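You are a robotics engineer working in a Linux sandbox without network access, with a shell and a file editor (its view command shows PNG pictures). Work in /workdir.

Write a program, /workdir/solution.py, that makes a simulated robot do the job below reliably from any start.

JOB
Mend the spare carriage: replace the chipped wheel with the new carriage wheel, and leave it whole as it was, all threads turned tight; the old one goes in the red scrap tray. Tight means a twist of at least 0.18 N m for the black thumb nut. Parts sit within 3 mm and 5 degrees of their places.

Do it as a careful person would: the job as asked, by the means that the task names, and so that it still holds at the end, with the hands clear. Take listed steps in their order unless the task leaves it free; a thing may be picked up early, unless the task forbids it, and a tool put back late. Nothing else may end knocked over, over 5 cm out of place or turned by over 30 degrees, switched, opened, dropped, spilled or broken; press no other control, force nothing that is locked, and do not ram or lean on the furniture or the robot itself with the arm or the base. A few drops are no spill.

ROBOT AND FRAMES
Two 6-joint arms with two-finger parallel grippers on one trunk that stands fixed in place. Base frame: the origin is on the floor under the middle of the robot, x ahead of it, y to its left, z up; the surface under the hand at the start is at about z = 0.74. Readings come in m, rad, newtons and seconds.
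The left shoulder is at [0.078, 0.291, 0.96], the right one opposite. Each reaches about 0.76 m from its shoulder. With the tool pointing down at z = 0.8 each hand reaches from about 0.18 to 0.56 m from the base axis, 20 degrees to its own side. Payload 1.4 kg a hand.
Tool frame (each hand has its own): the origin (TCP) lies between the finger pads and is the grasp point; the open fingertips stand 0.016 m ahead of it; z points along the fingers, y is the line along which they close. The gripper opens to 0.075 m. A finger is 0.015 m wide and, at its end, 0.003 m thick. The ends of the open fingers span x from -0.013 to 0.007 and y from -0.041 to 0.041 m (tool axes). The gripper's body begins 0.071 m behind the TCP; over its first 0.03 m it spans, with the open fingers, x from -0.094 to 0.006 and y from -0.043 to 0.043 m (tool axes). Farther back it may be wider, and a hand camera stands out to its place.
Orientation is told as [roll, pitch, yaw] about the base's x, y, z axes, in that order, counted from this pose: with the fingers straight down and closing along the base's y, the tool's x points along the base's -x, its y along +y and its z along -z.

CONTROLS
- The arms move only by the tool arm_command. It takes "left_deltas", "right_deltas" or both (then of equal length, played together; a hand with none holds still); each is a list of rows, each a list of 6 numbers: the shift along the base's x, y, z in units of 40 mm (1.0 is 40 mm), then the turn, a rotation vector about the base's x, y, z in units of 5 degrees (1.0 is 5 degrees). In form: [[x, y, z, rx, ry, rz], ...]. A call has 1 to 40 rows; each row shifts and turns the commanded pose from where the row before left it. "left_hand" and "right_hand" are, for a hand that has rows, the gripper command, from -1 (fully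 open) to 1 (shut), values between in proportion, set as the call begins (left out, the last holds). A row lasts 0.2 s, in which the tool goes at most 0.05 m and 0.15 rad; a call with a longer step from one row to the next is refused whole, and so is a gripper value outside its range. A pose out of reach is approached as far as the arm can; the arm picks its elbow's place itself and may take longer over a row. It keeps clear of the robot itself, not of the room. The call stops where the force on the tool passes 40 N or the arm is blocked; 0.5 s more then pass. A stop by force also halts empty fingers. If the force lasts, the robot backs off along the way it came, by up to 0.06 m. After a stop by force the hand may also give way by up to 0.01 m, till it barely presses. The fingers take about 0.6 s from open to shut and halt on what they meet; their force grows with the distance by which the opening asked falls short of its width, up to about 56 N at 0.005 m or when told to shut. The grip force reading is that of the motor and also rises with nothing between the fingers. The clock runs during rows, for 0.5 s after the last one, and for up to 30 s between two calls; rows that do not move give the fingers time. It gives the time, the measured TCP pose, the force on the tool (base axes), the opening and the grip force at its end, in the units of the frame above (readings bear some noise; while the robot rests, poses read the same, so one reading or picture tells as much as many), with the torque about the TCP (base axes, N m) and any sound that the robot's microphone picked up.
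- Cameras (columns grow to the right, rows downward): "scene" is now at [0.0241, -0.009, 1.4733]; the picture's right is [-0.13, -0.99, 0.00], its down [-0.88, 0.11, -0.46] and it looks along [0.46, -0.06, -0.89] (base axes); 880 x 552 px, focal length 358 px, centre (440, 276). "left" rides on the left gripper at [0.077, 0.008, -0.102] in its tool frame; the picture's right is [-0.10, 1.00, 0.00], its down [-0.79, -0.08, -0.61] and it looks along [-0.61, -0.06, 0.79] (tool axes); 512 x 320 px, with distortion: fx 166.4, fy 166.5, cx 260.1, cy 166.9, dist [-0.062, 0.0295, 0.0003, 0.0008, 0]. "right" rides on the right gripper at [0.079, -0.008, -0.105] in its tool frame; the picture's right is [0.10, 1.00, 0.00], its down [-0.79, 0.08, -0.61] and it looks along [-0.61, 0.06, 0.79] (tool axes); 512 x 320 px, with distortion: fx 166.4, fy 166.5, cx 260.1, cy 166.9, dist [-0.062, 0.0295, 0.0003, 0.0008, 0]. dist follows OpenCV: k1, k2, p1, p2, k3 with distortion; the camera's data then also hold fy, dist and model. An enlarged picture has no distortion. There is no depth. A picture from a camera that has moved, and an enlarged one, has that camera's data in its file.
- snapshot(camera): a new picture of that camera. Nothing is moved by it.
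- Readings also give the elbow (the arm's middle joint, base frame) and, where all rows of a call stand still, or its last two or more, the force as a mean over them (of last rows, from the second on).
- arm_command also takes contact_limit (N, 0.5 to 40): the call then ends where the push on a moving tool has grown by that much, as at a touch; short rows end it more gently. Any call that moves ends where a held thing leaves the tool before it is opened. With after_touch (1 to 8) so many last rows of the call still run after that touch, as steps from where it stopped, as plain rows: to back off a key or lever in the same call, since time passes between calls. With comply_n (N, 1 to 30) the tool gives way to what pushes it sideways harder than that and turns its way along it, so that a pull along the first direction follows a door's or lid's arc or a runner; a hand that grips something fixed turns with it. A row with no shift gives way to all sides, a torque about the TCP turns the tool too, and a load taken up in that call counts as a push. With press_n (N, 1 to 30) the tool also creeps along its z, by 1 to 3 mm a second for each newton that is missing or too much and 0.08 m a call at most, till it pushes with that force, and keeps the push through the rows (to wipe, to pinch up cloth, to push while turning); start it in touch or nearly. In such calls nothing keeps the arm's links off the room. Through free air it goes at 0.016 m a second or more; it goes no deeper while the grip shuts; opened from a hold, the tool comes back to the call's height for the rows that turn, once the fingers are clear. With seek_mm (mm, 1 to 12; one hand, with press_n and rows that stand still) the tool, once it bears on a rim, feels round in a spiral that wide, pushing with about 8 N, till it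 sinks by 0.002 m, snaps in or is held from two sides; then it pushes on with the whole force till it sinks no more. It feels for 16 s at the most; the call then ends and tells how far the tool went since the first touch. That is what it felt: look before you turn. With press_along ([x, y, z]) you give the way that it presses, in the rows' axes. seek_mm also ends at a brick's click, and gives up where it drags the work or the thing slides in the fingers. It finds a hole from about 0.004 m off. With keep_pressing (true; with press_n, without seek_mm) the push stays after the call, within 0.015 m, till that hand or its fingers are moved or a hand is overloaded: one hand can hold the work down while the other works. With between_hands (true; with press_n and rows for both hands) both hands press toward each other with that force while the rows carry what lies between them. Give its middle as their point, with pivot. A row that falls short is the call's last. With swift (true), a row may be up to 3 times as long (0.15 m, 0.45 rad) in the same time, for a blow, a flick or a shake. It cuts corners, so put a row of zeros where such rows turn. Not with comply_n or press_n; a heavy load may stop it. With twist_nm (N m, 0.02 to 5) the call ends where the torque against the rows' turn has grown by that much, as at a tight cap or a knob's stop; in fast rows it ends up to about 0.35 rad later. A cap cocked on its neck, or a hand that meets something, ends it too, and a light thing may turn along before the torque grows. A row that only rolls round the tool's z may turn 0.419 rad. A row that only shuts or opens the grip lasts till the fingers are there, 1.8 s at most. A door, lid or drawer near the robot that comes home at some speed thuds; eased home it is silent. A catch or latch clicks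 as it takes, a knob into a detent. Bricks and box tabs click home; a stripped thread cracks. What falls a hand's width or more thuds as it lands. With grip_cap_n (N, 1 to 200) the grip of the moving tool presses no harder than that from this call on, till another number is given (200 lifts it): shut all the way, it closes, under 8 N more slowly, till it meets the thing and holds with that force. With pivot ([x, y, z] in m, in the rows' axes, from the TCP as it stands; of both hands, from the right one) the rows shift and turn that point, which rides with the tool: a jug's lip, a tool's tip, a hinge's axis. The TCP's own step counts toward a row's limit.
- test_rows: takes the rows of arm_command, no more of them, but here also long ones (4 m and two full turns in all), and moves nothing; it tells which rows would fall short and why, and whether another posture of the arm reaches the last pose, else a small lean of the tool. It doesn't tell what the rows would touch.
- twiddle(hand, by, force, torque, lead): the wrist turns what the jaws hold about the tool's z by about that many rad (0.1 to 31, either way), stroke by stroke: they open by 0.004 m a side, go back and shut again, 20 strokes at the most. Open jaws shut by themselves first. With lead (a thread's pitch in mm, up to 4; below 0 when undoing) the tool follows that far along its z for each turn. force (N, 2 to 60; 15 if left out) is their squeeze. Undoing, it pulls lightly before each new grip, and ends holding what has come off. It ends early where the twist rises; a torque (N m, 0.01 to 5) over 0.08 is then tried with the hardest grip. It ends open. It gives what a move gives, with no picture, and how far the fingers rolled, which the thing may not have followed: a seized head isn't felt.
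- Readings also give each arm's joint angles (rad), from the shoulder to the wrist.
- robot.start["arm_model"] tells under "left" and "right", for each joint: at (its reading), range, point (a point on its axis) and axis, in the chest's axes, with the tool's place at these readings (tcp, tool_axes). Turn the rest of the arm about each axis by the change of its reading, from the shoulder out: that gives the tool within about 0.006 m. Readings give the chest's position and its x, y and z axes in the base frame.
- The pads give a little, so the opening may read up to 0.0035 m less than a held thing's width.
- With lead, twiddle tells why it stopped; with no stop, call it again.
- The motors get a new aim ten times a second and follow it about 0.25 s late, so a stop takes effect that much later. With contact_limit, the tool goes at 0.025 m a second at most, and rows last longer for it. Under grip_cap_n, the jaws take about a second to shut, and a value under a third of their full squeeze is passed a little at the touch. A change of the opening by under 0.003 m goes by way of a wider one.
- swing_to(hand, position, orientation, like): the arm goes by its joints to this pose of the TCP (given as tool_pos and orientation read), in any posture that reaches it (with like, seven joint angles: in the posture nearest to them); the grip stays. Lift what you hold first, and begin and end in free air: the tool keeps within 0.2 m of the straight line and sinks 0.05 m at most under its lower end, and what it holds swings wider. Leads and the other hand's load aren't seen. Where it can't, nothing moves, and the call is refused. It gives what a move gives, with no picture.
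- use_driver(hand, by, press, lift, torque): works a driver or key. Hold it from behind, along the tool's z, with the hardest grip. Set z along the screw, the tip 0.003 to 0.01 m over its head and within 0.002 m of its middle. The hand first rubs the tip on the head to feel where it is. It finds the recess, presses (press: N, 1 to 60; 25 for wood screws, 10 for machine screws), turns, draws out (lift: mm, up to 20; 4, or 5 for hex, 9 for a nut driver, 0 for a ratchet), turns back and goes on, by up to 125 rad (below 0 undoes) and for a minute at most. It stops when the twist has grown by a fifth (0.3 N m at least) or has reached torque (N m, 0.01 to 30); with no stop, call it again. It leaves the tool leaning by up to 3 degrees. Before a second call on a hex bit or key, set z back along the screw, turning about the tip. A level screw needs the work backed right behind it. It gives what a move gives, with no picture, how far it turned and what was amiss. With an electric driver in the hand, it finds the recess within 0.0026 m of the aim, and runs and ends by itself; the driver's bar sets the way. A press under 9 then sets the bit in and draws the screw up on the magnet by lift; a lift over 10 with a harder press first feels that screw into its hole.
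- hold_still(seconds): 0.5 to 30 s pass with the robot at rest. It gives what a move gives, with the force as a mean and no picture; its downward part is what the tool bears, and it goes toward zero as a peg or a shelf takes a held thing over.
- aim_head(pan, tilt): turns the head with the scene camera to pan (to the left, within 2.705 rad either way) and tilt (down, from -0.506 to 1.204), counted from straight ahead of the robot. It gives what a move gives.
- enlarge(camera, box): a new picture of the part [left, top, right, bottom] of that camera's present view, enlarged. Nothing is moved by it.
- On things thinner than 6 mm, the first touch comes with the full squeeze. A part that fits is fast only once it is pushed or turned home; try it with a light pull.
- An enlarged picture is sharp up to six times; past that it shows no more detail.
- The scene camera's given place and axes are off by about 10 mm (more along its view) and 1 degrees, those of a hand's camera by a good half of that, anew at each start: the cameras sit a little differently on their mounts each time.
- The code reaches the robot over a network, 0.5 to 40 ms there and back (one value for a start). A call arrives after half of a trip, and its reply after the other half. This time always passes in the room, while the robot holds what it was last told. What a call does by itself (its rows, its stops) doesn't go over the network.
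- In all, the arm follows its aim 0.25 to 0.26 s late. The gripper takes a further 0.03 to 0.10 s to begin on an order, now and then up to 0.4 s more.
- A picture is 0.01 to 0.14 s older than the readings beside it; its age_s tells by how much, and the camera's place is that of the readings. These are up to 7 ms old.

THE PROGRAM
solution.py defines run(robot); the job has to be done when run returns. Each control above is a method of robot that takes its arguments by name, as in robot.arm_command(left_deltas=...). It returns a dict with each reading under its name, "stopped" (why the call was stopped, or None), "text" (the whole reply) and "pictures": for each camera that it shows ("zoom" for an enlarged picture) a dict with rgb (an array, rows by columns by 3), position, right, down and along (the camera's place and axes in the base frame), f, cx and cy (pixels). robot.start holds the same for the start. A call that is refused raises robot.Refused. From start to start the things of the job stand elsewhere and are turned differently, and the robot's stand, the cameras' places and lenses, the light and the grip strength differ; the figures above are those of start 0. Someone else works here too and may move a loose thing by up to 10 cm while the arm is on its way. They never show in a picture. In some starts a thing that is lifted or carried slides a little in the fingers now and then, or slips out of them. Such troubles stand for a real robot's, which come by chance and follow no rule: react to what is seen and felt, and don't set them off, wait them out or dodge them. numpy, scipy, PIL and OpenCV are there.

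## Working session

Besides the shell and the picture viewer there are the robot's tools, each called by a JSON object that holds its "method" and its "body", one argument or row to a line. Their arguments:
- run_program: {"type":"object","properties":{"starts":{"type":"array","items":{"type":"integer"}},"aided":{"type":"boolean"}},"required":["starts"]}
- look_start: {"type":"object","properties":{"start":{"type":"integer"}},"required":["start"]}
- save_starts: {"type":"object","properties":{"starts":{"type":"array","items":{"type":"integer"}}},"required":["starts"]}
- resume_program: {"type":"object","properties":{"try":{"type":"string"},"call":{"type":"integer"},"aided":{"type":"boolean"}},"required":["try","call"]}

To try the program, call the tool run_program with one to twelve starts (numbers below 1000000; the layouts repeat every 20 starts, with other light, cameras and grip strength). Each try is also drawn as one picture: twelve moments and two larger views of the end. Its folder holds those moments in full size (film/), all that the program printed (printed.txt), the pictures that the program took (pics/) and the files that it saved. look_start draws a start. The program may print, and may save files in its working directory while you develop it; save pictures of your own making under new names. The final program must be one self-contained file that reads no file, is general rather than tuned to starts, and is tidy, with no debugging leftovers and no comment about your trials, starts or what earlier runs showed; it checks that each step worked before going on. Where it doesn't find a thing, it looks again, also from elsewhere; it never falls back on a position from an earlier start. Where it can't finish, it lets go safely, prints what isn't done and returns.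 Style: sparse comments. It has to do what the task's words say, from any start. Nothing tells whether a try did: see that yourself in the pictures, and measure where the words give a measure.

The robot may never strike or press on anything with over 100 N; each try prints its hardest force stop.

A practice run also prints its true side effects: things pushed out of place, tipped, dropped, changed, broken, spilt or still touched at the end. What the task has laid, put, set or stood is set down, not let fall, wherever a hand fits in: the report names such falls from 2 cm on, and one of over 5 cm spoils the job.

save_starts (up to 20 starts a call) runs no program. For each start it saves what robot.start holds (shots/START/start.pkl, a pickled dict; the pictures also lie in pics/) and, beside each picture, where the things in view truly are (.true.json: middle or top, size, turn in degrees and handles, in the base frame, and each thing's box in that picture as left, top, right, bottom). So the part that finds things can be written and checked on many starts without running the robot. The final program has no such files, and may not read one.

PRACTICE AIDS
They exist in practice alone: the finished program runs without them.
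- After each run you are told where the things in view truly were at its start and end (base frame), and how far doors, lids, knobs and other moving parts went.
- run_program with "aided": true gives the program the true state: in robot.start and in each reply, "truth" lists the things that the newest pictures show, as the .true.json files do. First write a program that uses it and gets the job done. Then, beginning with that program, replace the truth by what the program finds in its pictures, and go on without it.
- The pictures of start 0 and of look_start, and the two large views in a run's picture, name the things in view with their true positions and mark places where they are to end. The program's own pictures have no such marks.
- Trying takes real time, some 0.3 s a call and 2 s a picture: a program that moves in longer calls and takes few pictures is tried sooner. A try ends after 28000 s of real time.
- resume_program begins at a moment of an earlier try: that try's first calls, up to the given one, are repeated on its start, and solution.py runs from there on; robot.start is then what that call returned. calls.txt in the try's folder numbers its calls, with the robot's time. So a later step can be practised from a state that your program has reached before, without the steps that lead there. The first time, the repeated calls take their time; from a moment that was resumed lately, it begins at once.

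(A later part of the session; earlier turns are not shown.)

```bash
cd /workdir && ls && cat src/a_base.py src/b_vision.py
```

```text
dev
pics
runs
shots
solution.py
src
start0
"""Mend the spare carriage: take it apart, swap the chipped wheel, and build it up again."""
import cv2
import numpy as np
from scipy.optimize import least_squares
from scipy.spatial.transform import Rotation

MM = 1e-3
TABLE = 0.74
UP = np.array([0.0, 0.0, 1.0])
FINGERS_DOWN = np.diag([-1.0, 1.0, -1.0])


class Failed(Exception):
    pass


class Slipped(Exception):
    pass


def pose(R=None, p=(0, 0, 0)):
    T = np.eye(4)
    T[:3, 3] = p
    if R is not None:
        T[:3, :3] = R
    return T


def inv(T):
    return pose(T[:3, :3].T, -T[:3, :3].T @ T[:3, 3])


def apply(T, X):
    return np.asarray(X) @ T[:3, :3].T + T[:3, 3]


def turn(w):
    return Rotation.from_rotvec(w).as_matrix()


def rotvec(R):
    return Rotation.from_matrix(R).as_rotvec()


def step(v):
    return pose(turn(v[3:]), v[:3])


def between(A, B):
    """Shift and turn that lead from pose A to pose B, in their common axes."""
    return np.r_[B[:3, 3] - A[:3, 3], rotvec(B[:3, :3] @ A[:3, :3].T)]


def moved(T, shift=(0, 0, 0), w=(0, 0, 0)):
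    return pose(turn(w) @ T[:3, :3], T[:3, 3] + shift)


def heading(v):
    return np.arctan2(v[1], v[0])


def tilt(T):
    return np.arccos(np.clip(T[2, 2], -1, 1))


def attitude(yaw, lean):
    return Rotation.from_euler('yz', [-lean, yaw]).as_matrix() @ FINGERS_DOWN


class Solid:
    """Upright prism with rounded corners, in mm.

    edges names the contours to match: t(op), o(utline of the top), b(ottom), s(ides).
    sign is 1 where the solid is darker than what lies behind it, -1 where lighter.
    """

    def __init__(self, x, y, hx, hy, r, z0, z1, edges='obs', sign=0, gap=None):
        self.edges, self.sign, self.z = edges, sign, np.array([z0, z1]) * MM
        self.hides = z1 > z0
        self.gap = arc, *flat = gap or (int(np.clip(r * 0.9, 4, 14)), int((hx - r) / 1.5), int((hy - r) / 1.5))
        points, normals = [], []
        for k, (sx, sy) in enumerate(((1, 1), (-1, 1), (-1, -1), (1, -1))):
            corner = np.array([x + sx * (hx - r), y + sy * (hy - r)])
            for a in (k + (np.arange(arc) + 0.5) / arc) * np.pi / 2:
                normals.append(np.array([np.cos(a), np.sin(a)]))
                points.append(corner + r * normals[-1])
            n = np.array(((0, 1), (-1, 0), (0, -1), (1, 0))[k])
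            length, count = 2 * ((hx, hy)[k % 2] - r), flat[k % 2]
            for i in range(count):
                normals.append(n)
                points.append(corner + r * n + np.array([-n[1], n[0]]) * length * (i + 0.5) / count)
        self.P, self.N = np.array(points) * MM, np.array(normals, float)
        new = np.abs(self.N - np.roll(self.N, 1, 0)).sum(1) > 1e-6
        walls = np.c_[self.N, np.zeros(len(new)), (self.N * self.P).sum(1)][new]
        self.planes = np.vstack([walls, [0, 0, 1, self.z[1]], [0, 0, -1, -self.z[0]]])

    def samples(self, eye):
        facing = ((eye[:2] - self.P) * self.N).sum(1)
        along = np.c_[-self.N[:, 1], self.N[:, 0], 0 * facing]
        over, under = eye[2] > self.z[1], eye[2] < self.z[0]
        top = ((facing < 0) == over) & ('o' in self.edges) | ('t' in self.edges and over)
        bottom = ((facing < 0) == under) & ('b' in self.edges)
        X = [np.c_[self.P, 0 * facing + z][m] for z, m in zip(self.z, (bottom, top))]
        D = [along[bottom] * (-1 if under else 1), along[top] * (1 if over else -1)]
        n = int((self.z[1] - self.z[0]) / 0.002 + 0.3)
        if 's' in self.edges and n:
            after = np.roll(facing, -1)
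            for i in np.nonzero(facing * after < 0)[0]:
                p = self.P[i] + (np.roll(self.P, -1, 0)[i] - self.P[i]) * facing[i] / (facing[i] - after[i])
                X.append(np.c_[np.tile(p, (n, 1)), np.linspace(*self.z, 2 * n + 1)[1::2]])
                D.append(np.tile(UP * np.sign(facing[i]), (n, 1)))
        return np.vstack(X), np.vstack(D)

    def covers(self, eye, X):
        rate = (X - eye) @ self.planes[:, :3].T + 1e-12
        t = (self.planes[:, 3] + 0.0005 - self.planes[:, :3] @ eye) / rate
        enter, leave = np.where(rate < 0, t, 0).max(1), np.where(rate > 0, t, 9).min(1)
        return (enter < leave) & ((1 - enter) * np.linalg.norm(X - eye, axis=1) > 0.0025)


def disc(x, y, r, z0, z1, edges='obs', sign=0, gap=None):
    return Solid(x, y, r, r, r, z0, z1, edges, sign, gap)


class Line:
    hides, sign = False, 1

    def __init__(self, a, b):
        length = np.linalg.norm(b - a)
        self.X = np.linspace(a, b, int(np.clip(length / 0.0006, 3, 24)) + 2)[1:-1]
        self.D = np.tile((b - a) / length, (len(self.X), 1))

    def samples(self, eye):
        return self.X, self.D


def outline(model, eye):
    found = [s.samples(eye) for s in model]
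    X, D = (np.vstack(a) for a in zip(*found))
    owner = np.repeat(np.arange(len(model)), [len(x) for x, _ in found])
    seen = np.ones(len(X), bool)
    for k, s in enumerate(model):
        if s.hides:
            seen &= ~s.covers(eye, X) | (owner == k)
    return X[seen], D[seen], np.array([s.sign for s in model])[owner[seen]]


class View:
    """A picture without distortion. Poses named T lead from a model's frame to the camera's."""

    def __init__(self, picture):
        self.rgb = np.asarray(picture['rgb'])
        self.f, self.c = picture['f'], np.array([picture['cx'], picture['cy']]) - 0.5
        self.img = cv2.GaussianBlur(self.rgb.astype(np.float32), (0, 0), 0.8)
        self.size = np.array(self.rgb.shape[1::-1])
        self.mask = np.zeros(self.rgb.shape[:2], np.uint8)
        self.blockers = []
        self.channels = None

    def pixel(self, Y):
        return self.c + self.f * Y[..., :2] / np.maximum(Y[..., 2:], 1e-3)

    def hide(self, Y, grow=2):
        hull = cv2.convexHull(np.clip(self.pixel(Y), -9000, 9000).round().astype(np.int32))
        cv2.fillConvexPoly(self.mask, hull, 1)
        cv2.polylines(self.mask, [hull], True, 1, 2 * grow + 1)

    def colour(self, u):
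        u = np.atleast_2d(u).astype(np.float32)
        return cv2.remap(self.img, u[..., 0], u[..., 1], cv2.INTER_LINEAR, borderMode=cv2.BORDER_REPLICATE)

    def edges(self, model, T, margin=3):
        X, D, sign = outline(model, inv(T)[:3, 3])
        Y = apply(T, X)
        u = self.pixel(Y)
        d = self.pixel(apply(T, X + 1e-4 * D)) - u
        d /= np.linalg.norm(d, axis=1)[:, None] + 1e-12
        k = np.clip(u, 0, self.size - 1).astype(int)
        ok = (Y[:, 2] > 0.02) & (u > margin).all(1) & (u < self.size - 1 - margin).all(1)
        ok &= self.mask[k[:, 1], k[:, 0]] == 0
        for solid, place in self.blockers:
            back = inv(place)
            ok &= ~solid.covers(back[:3, 3], apply(back, Y))
        return X[ok], u[ok], np.c_[-d[:, 1], d[:, 0]][ok], sign[ok]

    def search(self, u, n, sign, reach):
        """Offset along n to the likeliest edge near each pixel u, and that edge's weight."""
        t = np.arange(-reach - 1.5, reach + 1.51, 0.5)
        side = np.c_[-n[:, 1], n[:, 0]]
        profile = sum(self.colour((u + k * side)[:, None] + n[:, None] * t[:, None]) for k in (-1.2, 0, 1.2)) / 3
        slope = profile[:, 2:] - profile[:, :-2]
        size = np.sqrt((slope ** 2).mean(2) + 2 * slope.var(2)) * (sign[:, None] * slope.sum(2) >= 0)
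        a, b, c, t = size[:, :-2], size[:, 1:-1], size[:, 2:], t[2:-2]
        score = np.sqrt(b) * np.exp(-0.75 * (t / reach) ** 2) * ((b >= a) & (b > c))
        best = np.arange(len(u)), score.argmax(1)
        a, b, c = a[best], b[best], c[best]
        offset = t[best[1]] + 0.5 * np.clip(0.5 * (a - c) / np.minimum(a - 2 * b + c, -1e-6), -1, 1)
        return offset, np.clip((b - 1.2) / 4, 0, 1) * (score[best] > 0)

    def match(self, model, T, reach):
        X, u, n, sign = self.edges(model, T)
        if not len(X):
            return np.zeros((0, 6)), np.zeros(0), np.zeros(0)
        Y = apply(T, X)
        g = (np.c_[n, -(n * Y[:, :2]).sum(1) / Y[:, 2]] * self.f / Y[:, 2:]) @ T[:3, :3]
        return (np.c_[g, np.cross(X, g)], *self.search(u, n, sign, reach))

    def edge_maps(self):
        if self.channels is None:
            log = np.log(cv2.GaussianBlur(self.img, (0, 0), 0.9) + 15)
            gx, gy = (cv2.Sobel(log, -1, *d) / 8 for d in ((1, 0), (0, 1)))
            xx, xy, yy, sx, sy = (a.mean(2) for a in (gx * gx, gx * gy, gy * gy, gx, gy))
            maps = []
            for a in np.arange(16) * np.pi / 8:
                c, s = np.float32(np.cos(a)), np.float32(np.sin(a))
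                across = np.abs(c * c * xx + 2 * c * s * xy + s * s * yy)
                m = np.clip((np.sqrt(across) - 1.5 * np.sqrt(np.abs(xx + yy - across))) / 0.04, 0, 1)
                m, rising = (m * 255).astype(np.uint8), c * sx + s * sy > 0
                maps.append([cv2.dilate(x, np.ones((5, 5))) for x in (m, m * rising, m * ~rising)])
            self.channels = np.pad(np.array(maps), ((0, 0), (0, 0), (1, 1), (1, 1)), constant_values=50)
        return self.channels

    def scan(self, model, guesses, reach, keep=3):
        """Slide each guessed outline over the picture; return the poses that cover most edges."""
        maps, shifts, found = self.edge_maps(), 3 * np.arange(-(reach // 3), reach // 3 + 1).astype(int), []
        for T in guesses:
            _, u, n, sign = self.edges(model, T, -reach)
            if len(u) < 12:
                continue
            some = slice(None, None, len(u) // 250 + 1)
            u, n, sign = u[some].round().astype(int), n[some], sign[some]
            way = (np.arctan2(n[:, 1], n[:, 0]) / np.pi * 8).round().astype(int) % 16
            cols = np.clip(u[:, :1] + shifts + 1, 0, self.size[0] + 1)
            rows = np.clip(u[:, 1:] + shifts + 1, 0, self.size[1] + 1)
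            score = maps[way[:, None, None], sign[:, None, None], rows[:, :, None], cols[:, None, :]].mean(0)
            j, i = np.unravel_index(score.argmax(), score.shape)
            a = np.r_[u.mean(0) - self.c, self.f]
            b = a + [shifts[i], shifts[j], 0]
            found.append((score[j, i], pose(turn(np.cross(a, b) / np.linalg.norm(a) / np.linalg.norm(b))) @ T))
        return [T for _, T in sorted(found, key=lambda f: -f[0])[:keep]]


def refine(sights, T, prior, spread, reaches=(8, 6, 4, 3, 2, 2)):
    """Fit one pose to the edges of (view, model) pairs; return it with the share of edges found."""
    W, quality = np.diag(1 / np.asarray(spread, float) ** 2), 0.0
    for reach in reaches:
        J, offset, weight = (np.concatenate(a) for a in zip(*(v.match(m, T, reach) for v, m in sights)))
        if len(offset) < 12:
            return T, 0.0
        change, pull = np.zeros(6), W @ between(np.eye(4), inv(T) @ prior)
        for cut in (2 * reach, reach, 0.6 * reach, max(1.2, 0.4 * reach)):
            w = weight * np.clip(1 - ((offset - J @ change) / cut) ** 2, 0, 1) ** 2
            change = np.linalg.solve((J.T * w) @ J + W, J.T @ (w * offset) + pull)
        T = T @ step(change)
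        quality = float((weight * (np.abs(offset - J @ change) < 1.2)).mean())
    return T, quality


def locate(view, model, prior, spread, reach, guesses=None, keep=3):
    starts = [prior] + view.scan(model, guesses or [prior], reach, keep)
    return max((refine([(view, model)], T, prior, spread) for T in starts), key=lambda fit: fit[1])


def camera_pose(picture):
    axes = np.c_[picture['right'], picture['down'], picture['along']]
    return pose(Rotation.from_matrix(axes).as_matrix(), picture['position'])


def close_up(robot, camera, Y, border=6, most=5.5):
    """Enlarged picture of the points Y, given in the camera's frame."""
    lens = robot.start['pictures'][camera]
    size = np.array(lens['rgb'].shape[1::-1])
    ray = Y[:, :2] / np.maximum(Y[:, 2:], 0.02)
    k1, k2 = lens.get('dist', (0, 0))[:2]
    r2 = np.minimum((ray ** 2).sum(1, keepdims=True), 4)
    u = np.clip(lens['f'] * ray * (1 + k1 * r2 + k2 * r2 ** 2) + [lens['cx'], lens['cy']], 0, size)
    half = size / 2 * np.clip(((np.ptp(u, axis=0) + 2 * border) / size).max(), 1 / most, 1)
    middle = np.clip((u.min(0) + u.max(0)) / 2, half, size - half)
    box = [int(round(a)) for a in np.r_[middle - half, middle + half]]
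    return View(robot.enlarge(camera=camera, box=box)['pictures']['zoom'])


def corners(centre, half):
    return centre + np.array([(a, b, c) for a in (-1, 1) for b in (-1, 1) for c in (-1, 1)]) * half
```

```bash
cd /workdir && cat src/c_arm.py dev/wrap.py dev/e5.py
```

```text
FINGER = np.array([(6.9, 21.9, -46), (6.5, 7.7, -11.4), (6.5, 2.9, 15.6), (6.5, -0.1, 15.6), (-5.6, -0.1, 14.8),
                   (-24.1, 0.5, -5.35), (-44.85, 1.85, -30)]) * MM
JOINTS = [0, 1, 3, 4, 5, 6]
DRAG = np.array([4, 12, 11, 8, 5, 7]) * 1e-3
SHAKE = np.array([10, 36, -30, 18, 10, 15]) * 1e-3
STIFFNESS = np.array([80.0, 80, 80, 10, 10, 10])


def finger_points(width, side):
    return (FINGER + [0, width / 2, 0]) * [1, side, 1]


def finger_model(width):
    rims = [finger_points(width, side)[::side] for side in (-1, 1)]
    return [Line(a, b) for rim in rims for a, b in zip(rim, rim[1:])]


class Arm:
    """One arm, addressed in true poses: its joint errors are learnt from what its camera sees."""

    def __init__(self, robot, hand):
        self.robot, self.hand, self.reading = robot, hand, robot.start
        model = robot.start['arm_model'][hand]
        chest = pose(Rotation.from_matrix(np.array(robot.start['chest axes']).T).as_matrix(),
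                     robot.start['chest position'])
        self.zero, self.limits = np.array(model['at'])[JOINTS], np.array(model['range'])[JOINTS]
        self.points = apply(chest, np.array(model['point'])[JOINTS])
        self.axes = np.array(model['axis'])[JOINTS] @ chest[:3, :3].T
        self.axes /= np.linalg.norm(self.axes, axis=1)[:, None]
        self.home = chest @ pose(Rotation.from_matrix(np.array(model['tool_axes']).T).as_matrix(), model['tcp'])
        self.base = self.points[0]
        self.q = self.aim = self.solve(self.read_pose(), self.zero)
        self.mount = inv(self.read_pose()) @ camera_pose(robot.start['pictures'][hand])
        self.offsets, self.shift, self.fixes = np.zeros(6), np.zeros(3), []
        self.nudge = np.zeros(6)

    def read(self, name):
        return np.array(self.reading[f'{self.hand}_{name}'])

    def read_pose(self):
        R = Rotation.from_euler('xyz', self.read('orientation')).as_matrix()
        return pose(R @ FINGERS_DOWN, self.read('tool_pos'))

    @property
    def width(self):
        return float(self.read('gripper_width'))

    def forward(self, q):
        T, axes, points = np.eye(4), [], []
        turns = turn(self.axes * (q - self.zero)[:, None])
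        for axis, point, R in zip(self.axes, self.points, turns):
            axes.append(T[:3, :3] @ axis)
            points.append(apply(T, point))
            T = T @ pose(R, point - R @ point)
        T = T @ self.home
        return T, np.c_[np.cross(axes, T[:3, 3] - np.array(points)), axes].T

    def solve(self, T, q):
        for _ in range(40):
            now, J = self.forward(q)
            error = between(now, T)
            if np.abs(error).max() < 1e-6:
                return q
            dq = np.linalg.solve(J.T @ J + 1e-6 * np.eye(6), J.T @ error)
            q = q + dq * min(1, 0.3 / np.abs(dq).max())
            q[2] = max(q[2], 0.02)
        return None

    def joints_for(self, T, near=None):
        q = self.solve(moved(T, -self.shift - self.nudge[:3], -self.nudge[3:]),
                       (self.q if near is None else near) + self.offsets)
        return None if q is None else q - self.offsets

    def pose_at(self, q):
        return moved(self.forward(q + self.offsets)[0], self.shift + self.nudge[:3], self.nudge[3:])

    def reaches(self, T, elbow=0.45):
        q = self.joints_for(T, self.zero)
        if q is None:
            return False
        return q[2] > elbow and (q > self.limits[:, 0] + 0.05).all() and (q < self.limits[:, 1] - 0.05).all()

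    @property
    def tool(self):
        return self.pose_at(self.q)

    @property
    def camera(self):
        return self.tool @ self.mount

    def learn(self, tool):
        """Take in the true pose of the tool as it stands."""
        self.fixes = self.fixes[-39:] + [(self.q, tool)]
        spread = np.array([0.02, 0.012, 0.012, 0.06, 0.06, 0.06, 0.025, 0.025, 0.01])
        noise = np.array([0.6] * 3 + [3.0] * 3) * 1e-3 * len(self.fixes) ** 0.25

        def misfit(x, q, T):
            return between(moved(self.forward(q + x[:6])[0], x[6:]), T)

        fit = least_squares(lambda y: np.concatenate([y] + [misfit(y * spread, *f) / noise for f in self.fixes]),
                            np.r_[self.offsets, self.shift] / spread, loss='soft_l1', f_scale=3, max_nfev=8)
        x = fit.x * spread
        self.offsets, self.shift = x[:6], x[6:]
        self.nudge = misfit(x, self.q, tool)

    def call(self, name, **options):
        self.reading = getattr(self.robot, name)(**options)
        q = self.read('joint angles')[JOINTS]
        fine = self.solve(self.read_pose(), q)
        self.q = q if fine is None else fine
        return self.reading

    def send(self, path, width=None, **options):
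        """Play a list of joint aims, one for each row."""
        if width is not None:
            options[f'{self.hand}_hand'] = float(np.clip(1 - 2 * width / 0.075, -1, 1))
        for k in range(0, len(path), 40):
            part = [self.aim] + list(path[k:k + 40])
            poses = [self.forward(q)[0] for q in part]
            unit = np.r_[[0.04] * 3, [np.radians(5)] * 3]
            options[f'{self.hand}_deltas'] = [(between(a, b) / unit).tolist() for a, b in zip(poses, poses[1:])]
            reply = self.call('arm_command', **options)
            self.aim = part[-1]
            if reply['stopped'] or 'out of reach' in reply['text']:
                self.aim = self.q
                return reply['stopped'] or 'out of reach'
        return None

    def route(self, goals, pace=0.03, swing=0.11, start=None):
        """Joint path along straight lines through the goals, easing in and out."""
        q = self.q if start is None else start
        here, path = self.pose_at(q), []
        for goal in goals:
            way = between(here, goal)
            n = int(np.ceil(max(np.linalg.norm(way[:3]) / pace, np.linalg.norm(way[3:]) / swing, 1e-6)))
            for s in np.clip((np.arange(n + 1) + 0.5) / n, 0, 1):
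                q = self.joints_for(moved(here, s * way[:3], s * way[3:]), q)
                if q is None:
                    raise Failed('a place is out of reach')
                path.append(q)
            here = goal
        return path

    def led(self, path):
        """The same path, with each joint aimed ahead by what its friction holds it back."""
        lead, out = np.clip(self.aim - self.q, -DRAG, DRAG), []
        for a, b in zip([self.q] + path, path):
            lead = np.clip(lead + 4 * (b - a), -DRAG, DRAG)
            out.append(b + lead)
        return out

    @staticmethod
    def shaken(q):
        """A dying shake frees the joints from friction and leaves them at q."""
        return [q + SHAKE * a * (-1) ** k for k, a in enumerate(np.linspace(1, 0.25, 8))] + [q]

    def move(self, *goals, width=None, pace=0.03, **options):
        return self.send(self.led(self.route(goals, pace)), width, **options)

    def settle(self, goal, within=0.0008, tries=4, width=None, pace=0.03):
        """Go to a pose in free air, precisely."""
        for _ in range(tries):
            path = self.route([goal], pace)
            if self.send(path[:-1] + self.shaken(path[-1]), width):
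                return False
            miss = np.linalg.norm(between(self.tool, goal)[:3] * [1, 1, 0.7])
            self.aim = self.aim + (self.q - self.aim) * (1 if miss > 0.003 else 0.7)
            if miss < within:
                return True
        return False

    def grip(self, width, rows=3, **options):
        return self.send([self.aim] * rows, width, **options)

    def picture(self, points, border=6, most=5.5):
        view = close_up(self.robot, self.hand, apply(inv(self.camera), points), border, most)
        for side in (-1, 1):
            rim = apply(inv(self.mount), finger_points(self.width, side))
            root = apply(inv(self.mount), [(x, side * (self.width / 2 + y), -0.06)
                                           for x in (0.007, -0.07) for y in (0.002, 0.026)])
            view.hide(rim[1:6])
            view.hide(np.vstack([rim[[0, 1, 5, 6]], root]))
        view.hide(apply(inv(self.mount), corners([-0.044, 0, -0.068], [0.05, 0.06, 0.008])))
        return view

    def find_mount(self):
        """Measure where the camera sits on the hand, from the outline of the fingers."""
        sights, prior = [], inv(self.mount)
        for width in (0.075, 0.03):
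            self.grip(width)
            tips = np.vstack([finger_points(0.075, side)[1:6] for side in (-1, 1)] + [[0, 0, -0.03]])
            sights.append((close_up(self.robot, self.hand, apply(prior, tips), 24), finger_model(self.width)))
        guesses = [moved(prior, np.array([x, y, z]) * MM) for x in (-7, 0, 7) for y in (-7, 0, 7)
                   for z in (-18, -12, -6, 0, 6, 12, 18)]
        starts = [T for view, model in sights for T in view.scan(model, guesses, 36)]
        T, quality = max((refine(sights, T, prior, [0.004] * 3 + [0.003] * 3, (12, 8, 6, 4, 3, 2, 2)) for T in starts),
                         key=lambda fit: fit[1])
        if quality > 0.75:
            self.mount = inv(T)
        return quality > 0.75



import pickle as _pk, time as _tm
np.set_printoptions(precision=2,suppress=True,linewidth=200)
class _Log:
    def __init__(s,r):
        s._r=r;s.start=r.start;s.Refused=r.Refused;s.log=[];s.n=0;s.last=r.start;s.truth=r.start.get('truth',[])
        _pk.dump(dict(r.start),open('start.pkl','wb'))
    def __getattr__(s,name):
        def f(**kw):
            r=getattr(s._r,name)(**kw);s.n+=1
            if 'left_tool_pos' in r:s.last=r
            s.truth=r.get('truth',[])
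            e={k:v for k,v in r.items() if k in('text','truth','stopped')}
            e['pictures']={c:{k:v for k,v in p.items() if k!='rgb'} for c,p in r['pictures'].items()}
            s.log.append((s.n,name,kw,e,{k:v for k,v in s.last.items() if k not in('pictures','text','truth')}))
            ex=[x for x in r['text'].split('\n') if not x.startswith(('left_','right_','time','chest','head','left joints','right joints','taken')) and 'times; it has' not in x]
            if ex or r['stopped']: dbg('   TEXT',name,ex,r['stopped'])
            return r
        return f
_R=None
def dbg(*a):
    with open('out.txt','a') as f: print(f"[{_R.n} {_R.last['time']:.0f}s]",*a,file=f)
def tru(name):
    return [(t['centre'],t['yaw'],t['tilt']) for t in _R.truth if name in t['name'] and 'centre' in t]
_run=run
def run(robot):
    global _R
    _R=_Log(robot)
    try: _run(_R)
    finally: _pk.dump(_R.log,open('log.pkl','wb'))
def base_model():
    M=[Solid(0,0,94.9,65,8,0,17.6,'t'),Solid(0,0,69.6,45.7,8,17.6,25.4,'ob',1)]
    for a in (-1,1):
        for b in (-1,1):
            M+=[disc(84*a,54*b,3.5,18.5,18.5,'t'),disc(84*a,54*b,1.3,18.5,18.5,'t',1),disc(58*a,36*b,19.3,34,44.1,'ob' if (a,b)!=(-1,-1) else '',1)]
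    return M
def plate_model(z=47):
    return [Solid(0,0,67.9,44.85,8,z-.5,z+6,'ob'),Solid(0,0,13.7,7.76,2,z+6,z+28.8)]+[disc(58*a,36*b,5.1,z+6,z+6,'t',1) for a in (-1,1) for b in (-1,1)]
def look(A,C,M,first=False):
    v=A.picture(apply(C,corners([0,0,.03],[.095,.065,.02])),25 if first else 4)
    T0=inv(A.camera)@C
    if first:
        gs=[moved(T0@step([0,0,0,0,0,a]),T0[:3,3]*k) for a in (-.12,-.06,0,.06,.12) for k in (-.08,-.04,0,.04,.08)]
        T,q=locate(v,M,T0,[.02]*3+[.1]*3,75,gs,4)
    else: T,q=locate(v,M,T0,[.002]*3+[.005]*3,15)
    t=C@inv(T)@inv(A.mount); dbg('look',round(q,2),between(A.tool,t)*1000)
    if q>.5:A.learn(t)
def setup(robot):
    c=[t for t in robot.start['truth'] if 'cover' in t['name']][0]['centre']
    a=np.sqrt(.5);u,v=round((c[0]-c[1])*a,2),round((c[0]+c[1])*a,2)
    C=pose(turn([0,0,-np.pi/4]),[(u+v)*a,(v-u)*a,0.74])
    B=Arm(robot,'right');A=Arm(robot,'left')
    B.move(pose(FINGERS_DOWN,[.25,-.4,1.]))
    A.move(pose(attitude(-.3,.1),[.3,.28,.88]))
    m0=A.mount;dbg(A.find_mount(),between(m0,A.mount)*1000)
    yaw=heading(C[:3,3]-A.base)
    A.settle(pose(attitude(yaw,.3),apply(C,[-.07,0,.17])),1)
    M=base_model()+plate_model()+[disc(50*a,0,13.8,64,77.4,'obs',1) for a in (-1,1)]
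    look(A,C,M,True)
    return A,B,C
def run(robot):
    A,B,C=setup(robot)
    M=base_model()+plate_model()+[disc(50*a,0,14,53,90,'') for a in (-1,1)]
    for sx,lean in ((-1,.25),(1,.44)):
        P=apply(C,[sx*.05,0,.0765]);yaw=heading(P-A.base)
        def g(a,dz=0): 
            return pose(attitude(yaw+a,lean),P+[0,0,dz]-.003*np.array([np.cos(yaw+a),np.sin(yaw+a),0]))
        A.move(g(0,.06),width=.05)
        A.settle(g(0,.03),1);look(A,C,M)
        dbg(A.settle(g(0)));look(A,C,M)
        H=.85;dz=0;a0=0
        for k in range(16):
            A.send(A.led(A.route([g(a,dz) for a in np.linspace(a0,-H,18)[1:]],swing=9)[1::2]),.042)
            dbg('back',between(g(-H,dz),A.tool)*1000)
            A.settle(g(-H,dz),.002)
            A.grip(0,5,grip_cap_n=40);dbg('grip',A.width,A.read('finger_force'),between(g(-H,dz),A.tool)*1000)
            if k==0:
                for a in np.linspace(-H,-H+.3,7)[1:]:
                    A.move(g(a,dz));dbg(' t',A.read('wrist_torque'),A.read('contact_force'),(A.q-A.aim)*1000,tru('nut'))
            a1=-H+.3*(k==0)
            A.send(A.led(A.route([g(a,dz) for a in np.linspace(a1,H,18)[1:]],swing=9)[1::2]));a0=H
            dbg('stroke',k,between(g(H,dz),A.tool)*1000,A.read('wrist_torque'),A.read('contact_force'),tru('nut'))
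            if k%3==0:look(A,C,M)
            z0=A.tool[2,3]
            A.move(g(H,dz+.015));dbg('pull',A.width,between(g(H,dz),A.tool)*1000,A.read('contact_force'),(A.q-A.aim)*1000,tru('nut'))
            if A.tool[2,3]-z0>.009:break
            A.move(g(H,dz));A.grip(.042)
            dz+=.0004
        A.move(g(H,.04),g(0,.04));look(A,C,M)
        A.picture(corners(A.tool[:3,3]-[0,0,.02],.03))
        Q=apply(C,[-.17,.1+sx*.03,.018]);R=attitude(heading(Q-A.base),lean)
        A.move(pose(R,Q+[0,0,.1]),pose(R,Q+[0,0,.02]));A.settle(pose(R,Q+[0,0,.01]),1)
        A.move(pose(R,Q-[0,0,.008]),pace=.004);dbg('down',A.tool[2,3],A.read('contact_force'),tru('nut'))
        A.grip(.045);A.move(pose(R,Q+[0,0,.04]));A.picture(corners(Q,.03));dbg(tru('nut'))
        A.move(pose(R,Q+[0,0,.12]))
    sc=camera_pose(robot.start['pictures']['scene'])
    close_up(robot,'scene',apply(inv(sc),apply(C,corners([0,0,.03],[.095,.065,.02]))))
```

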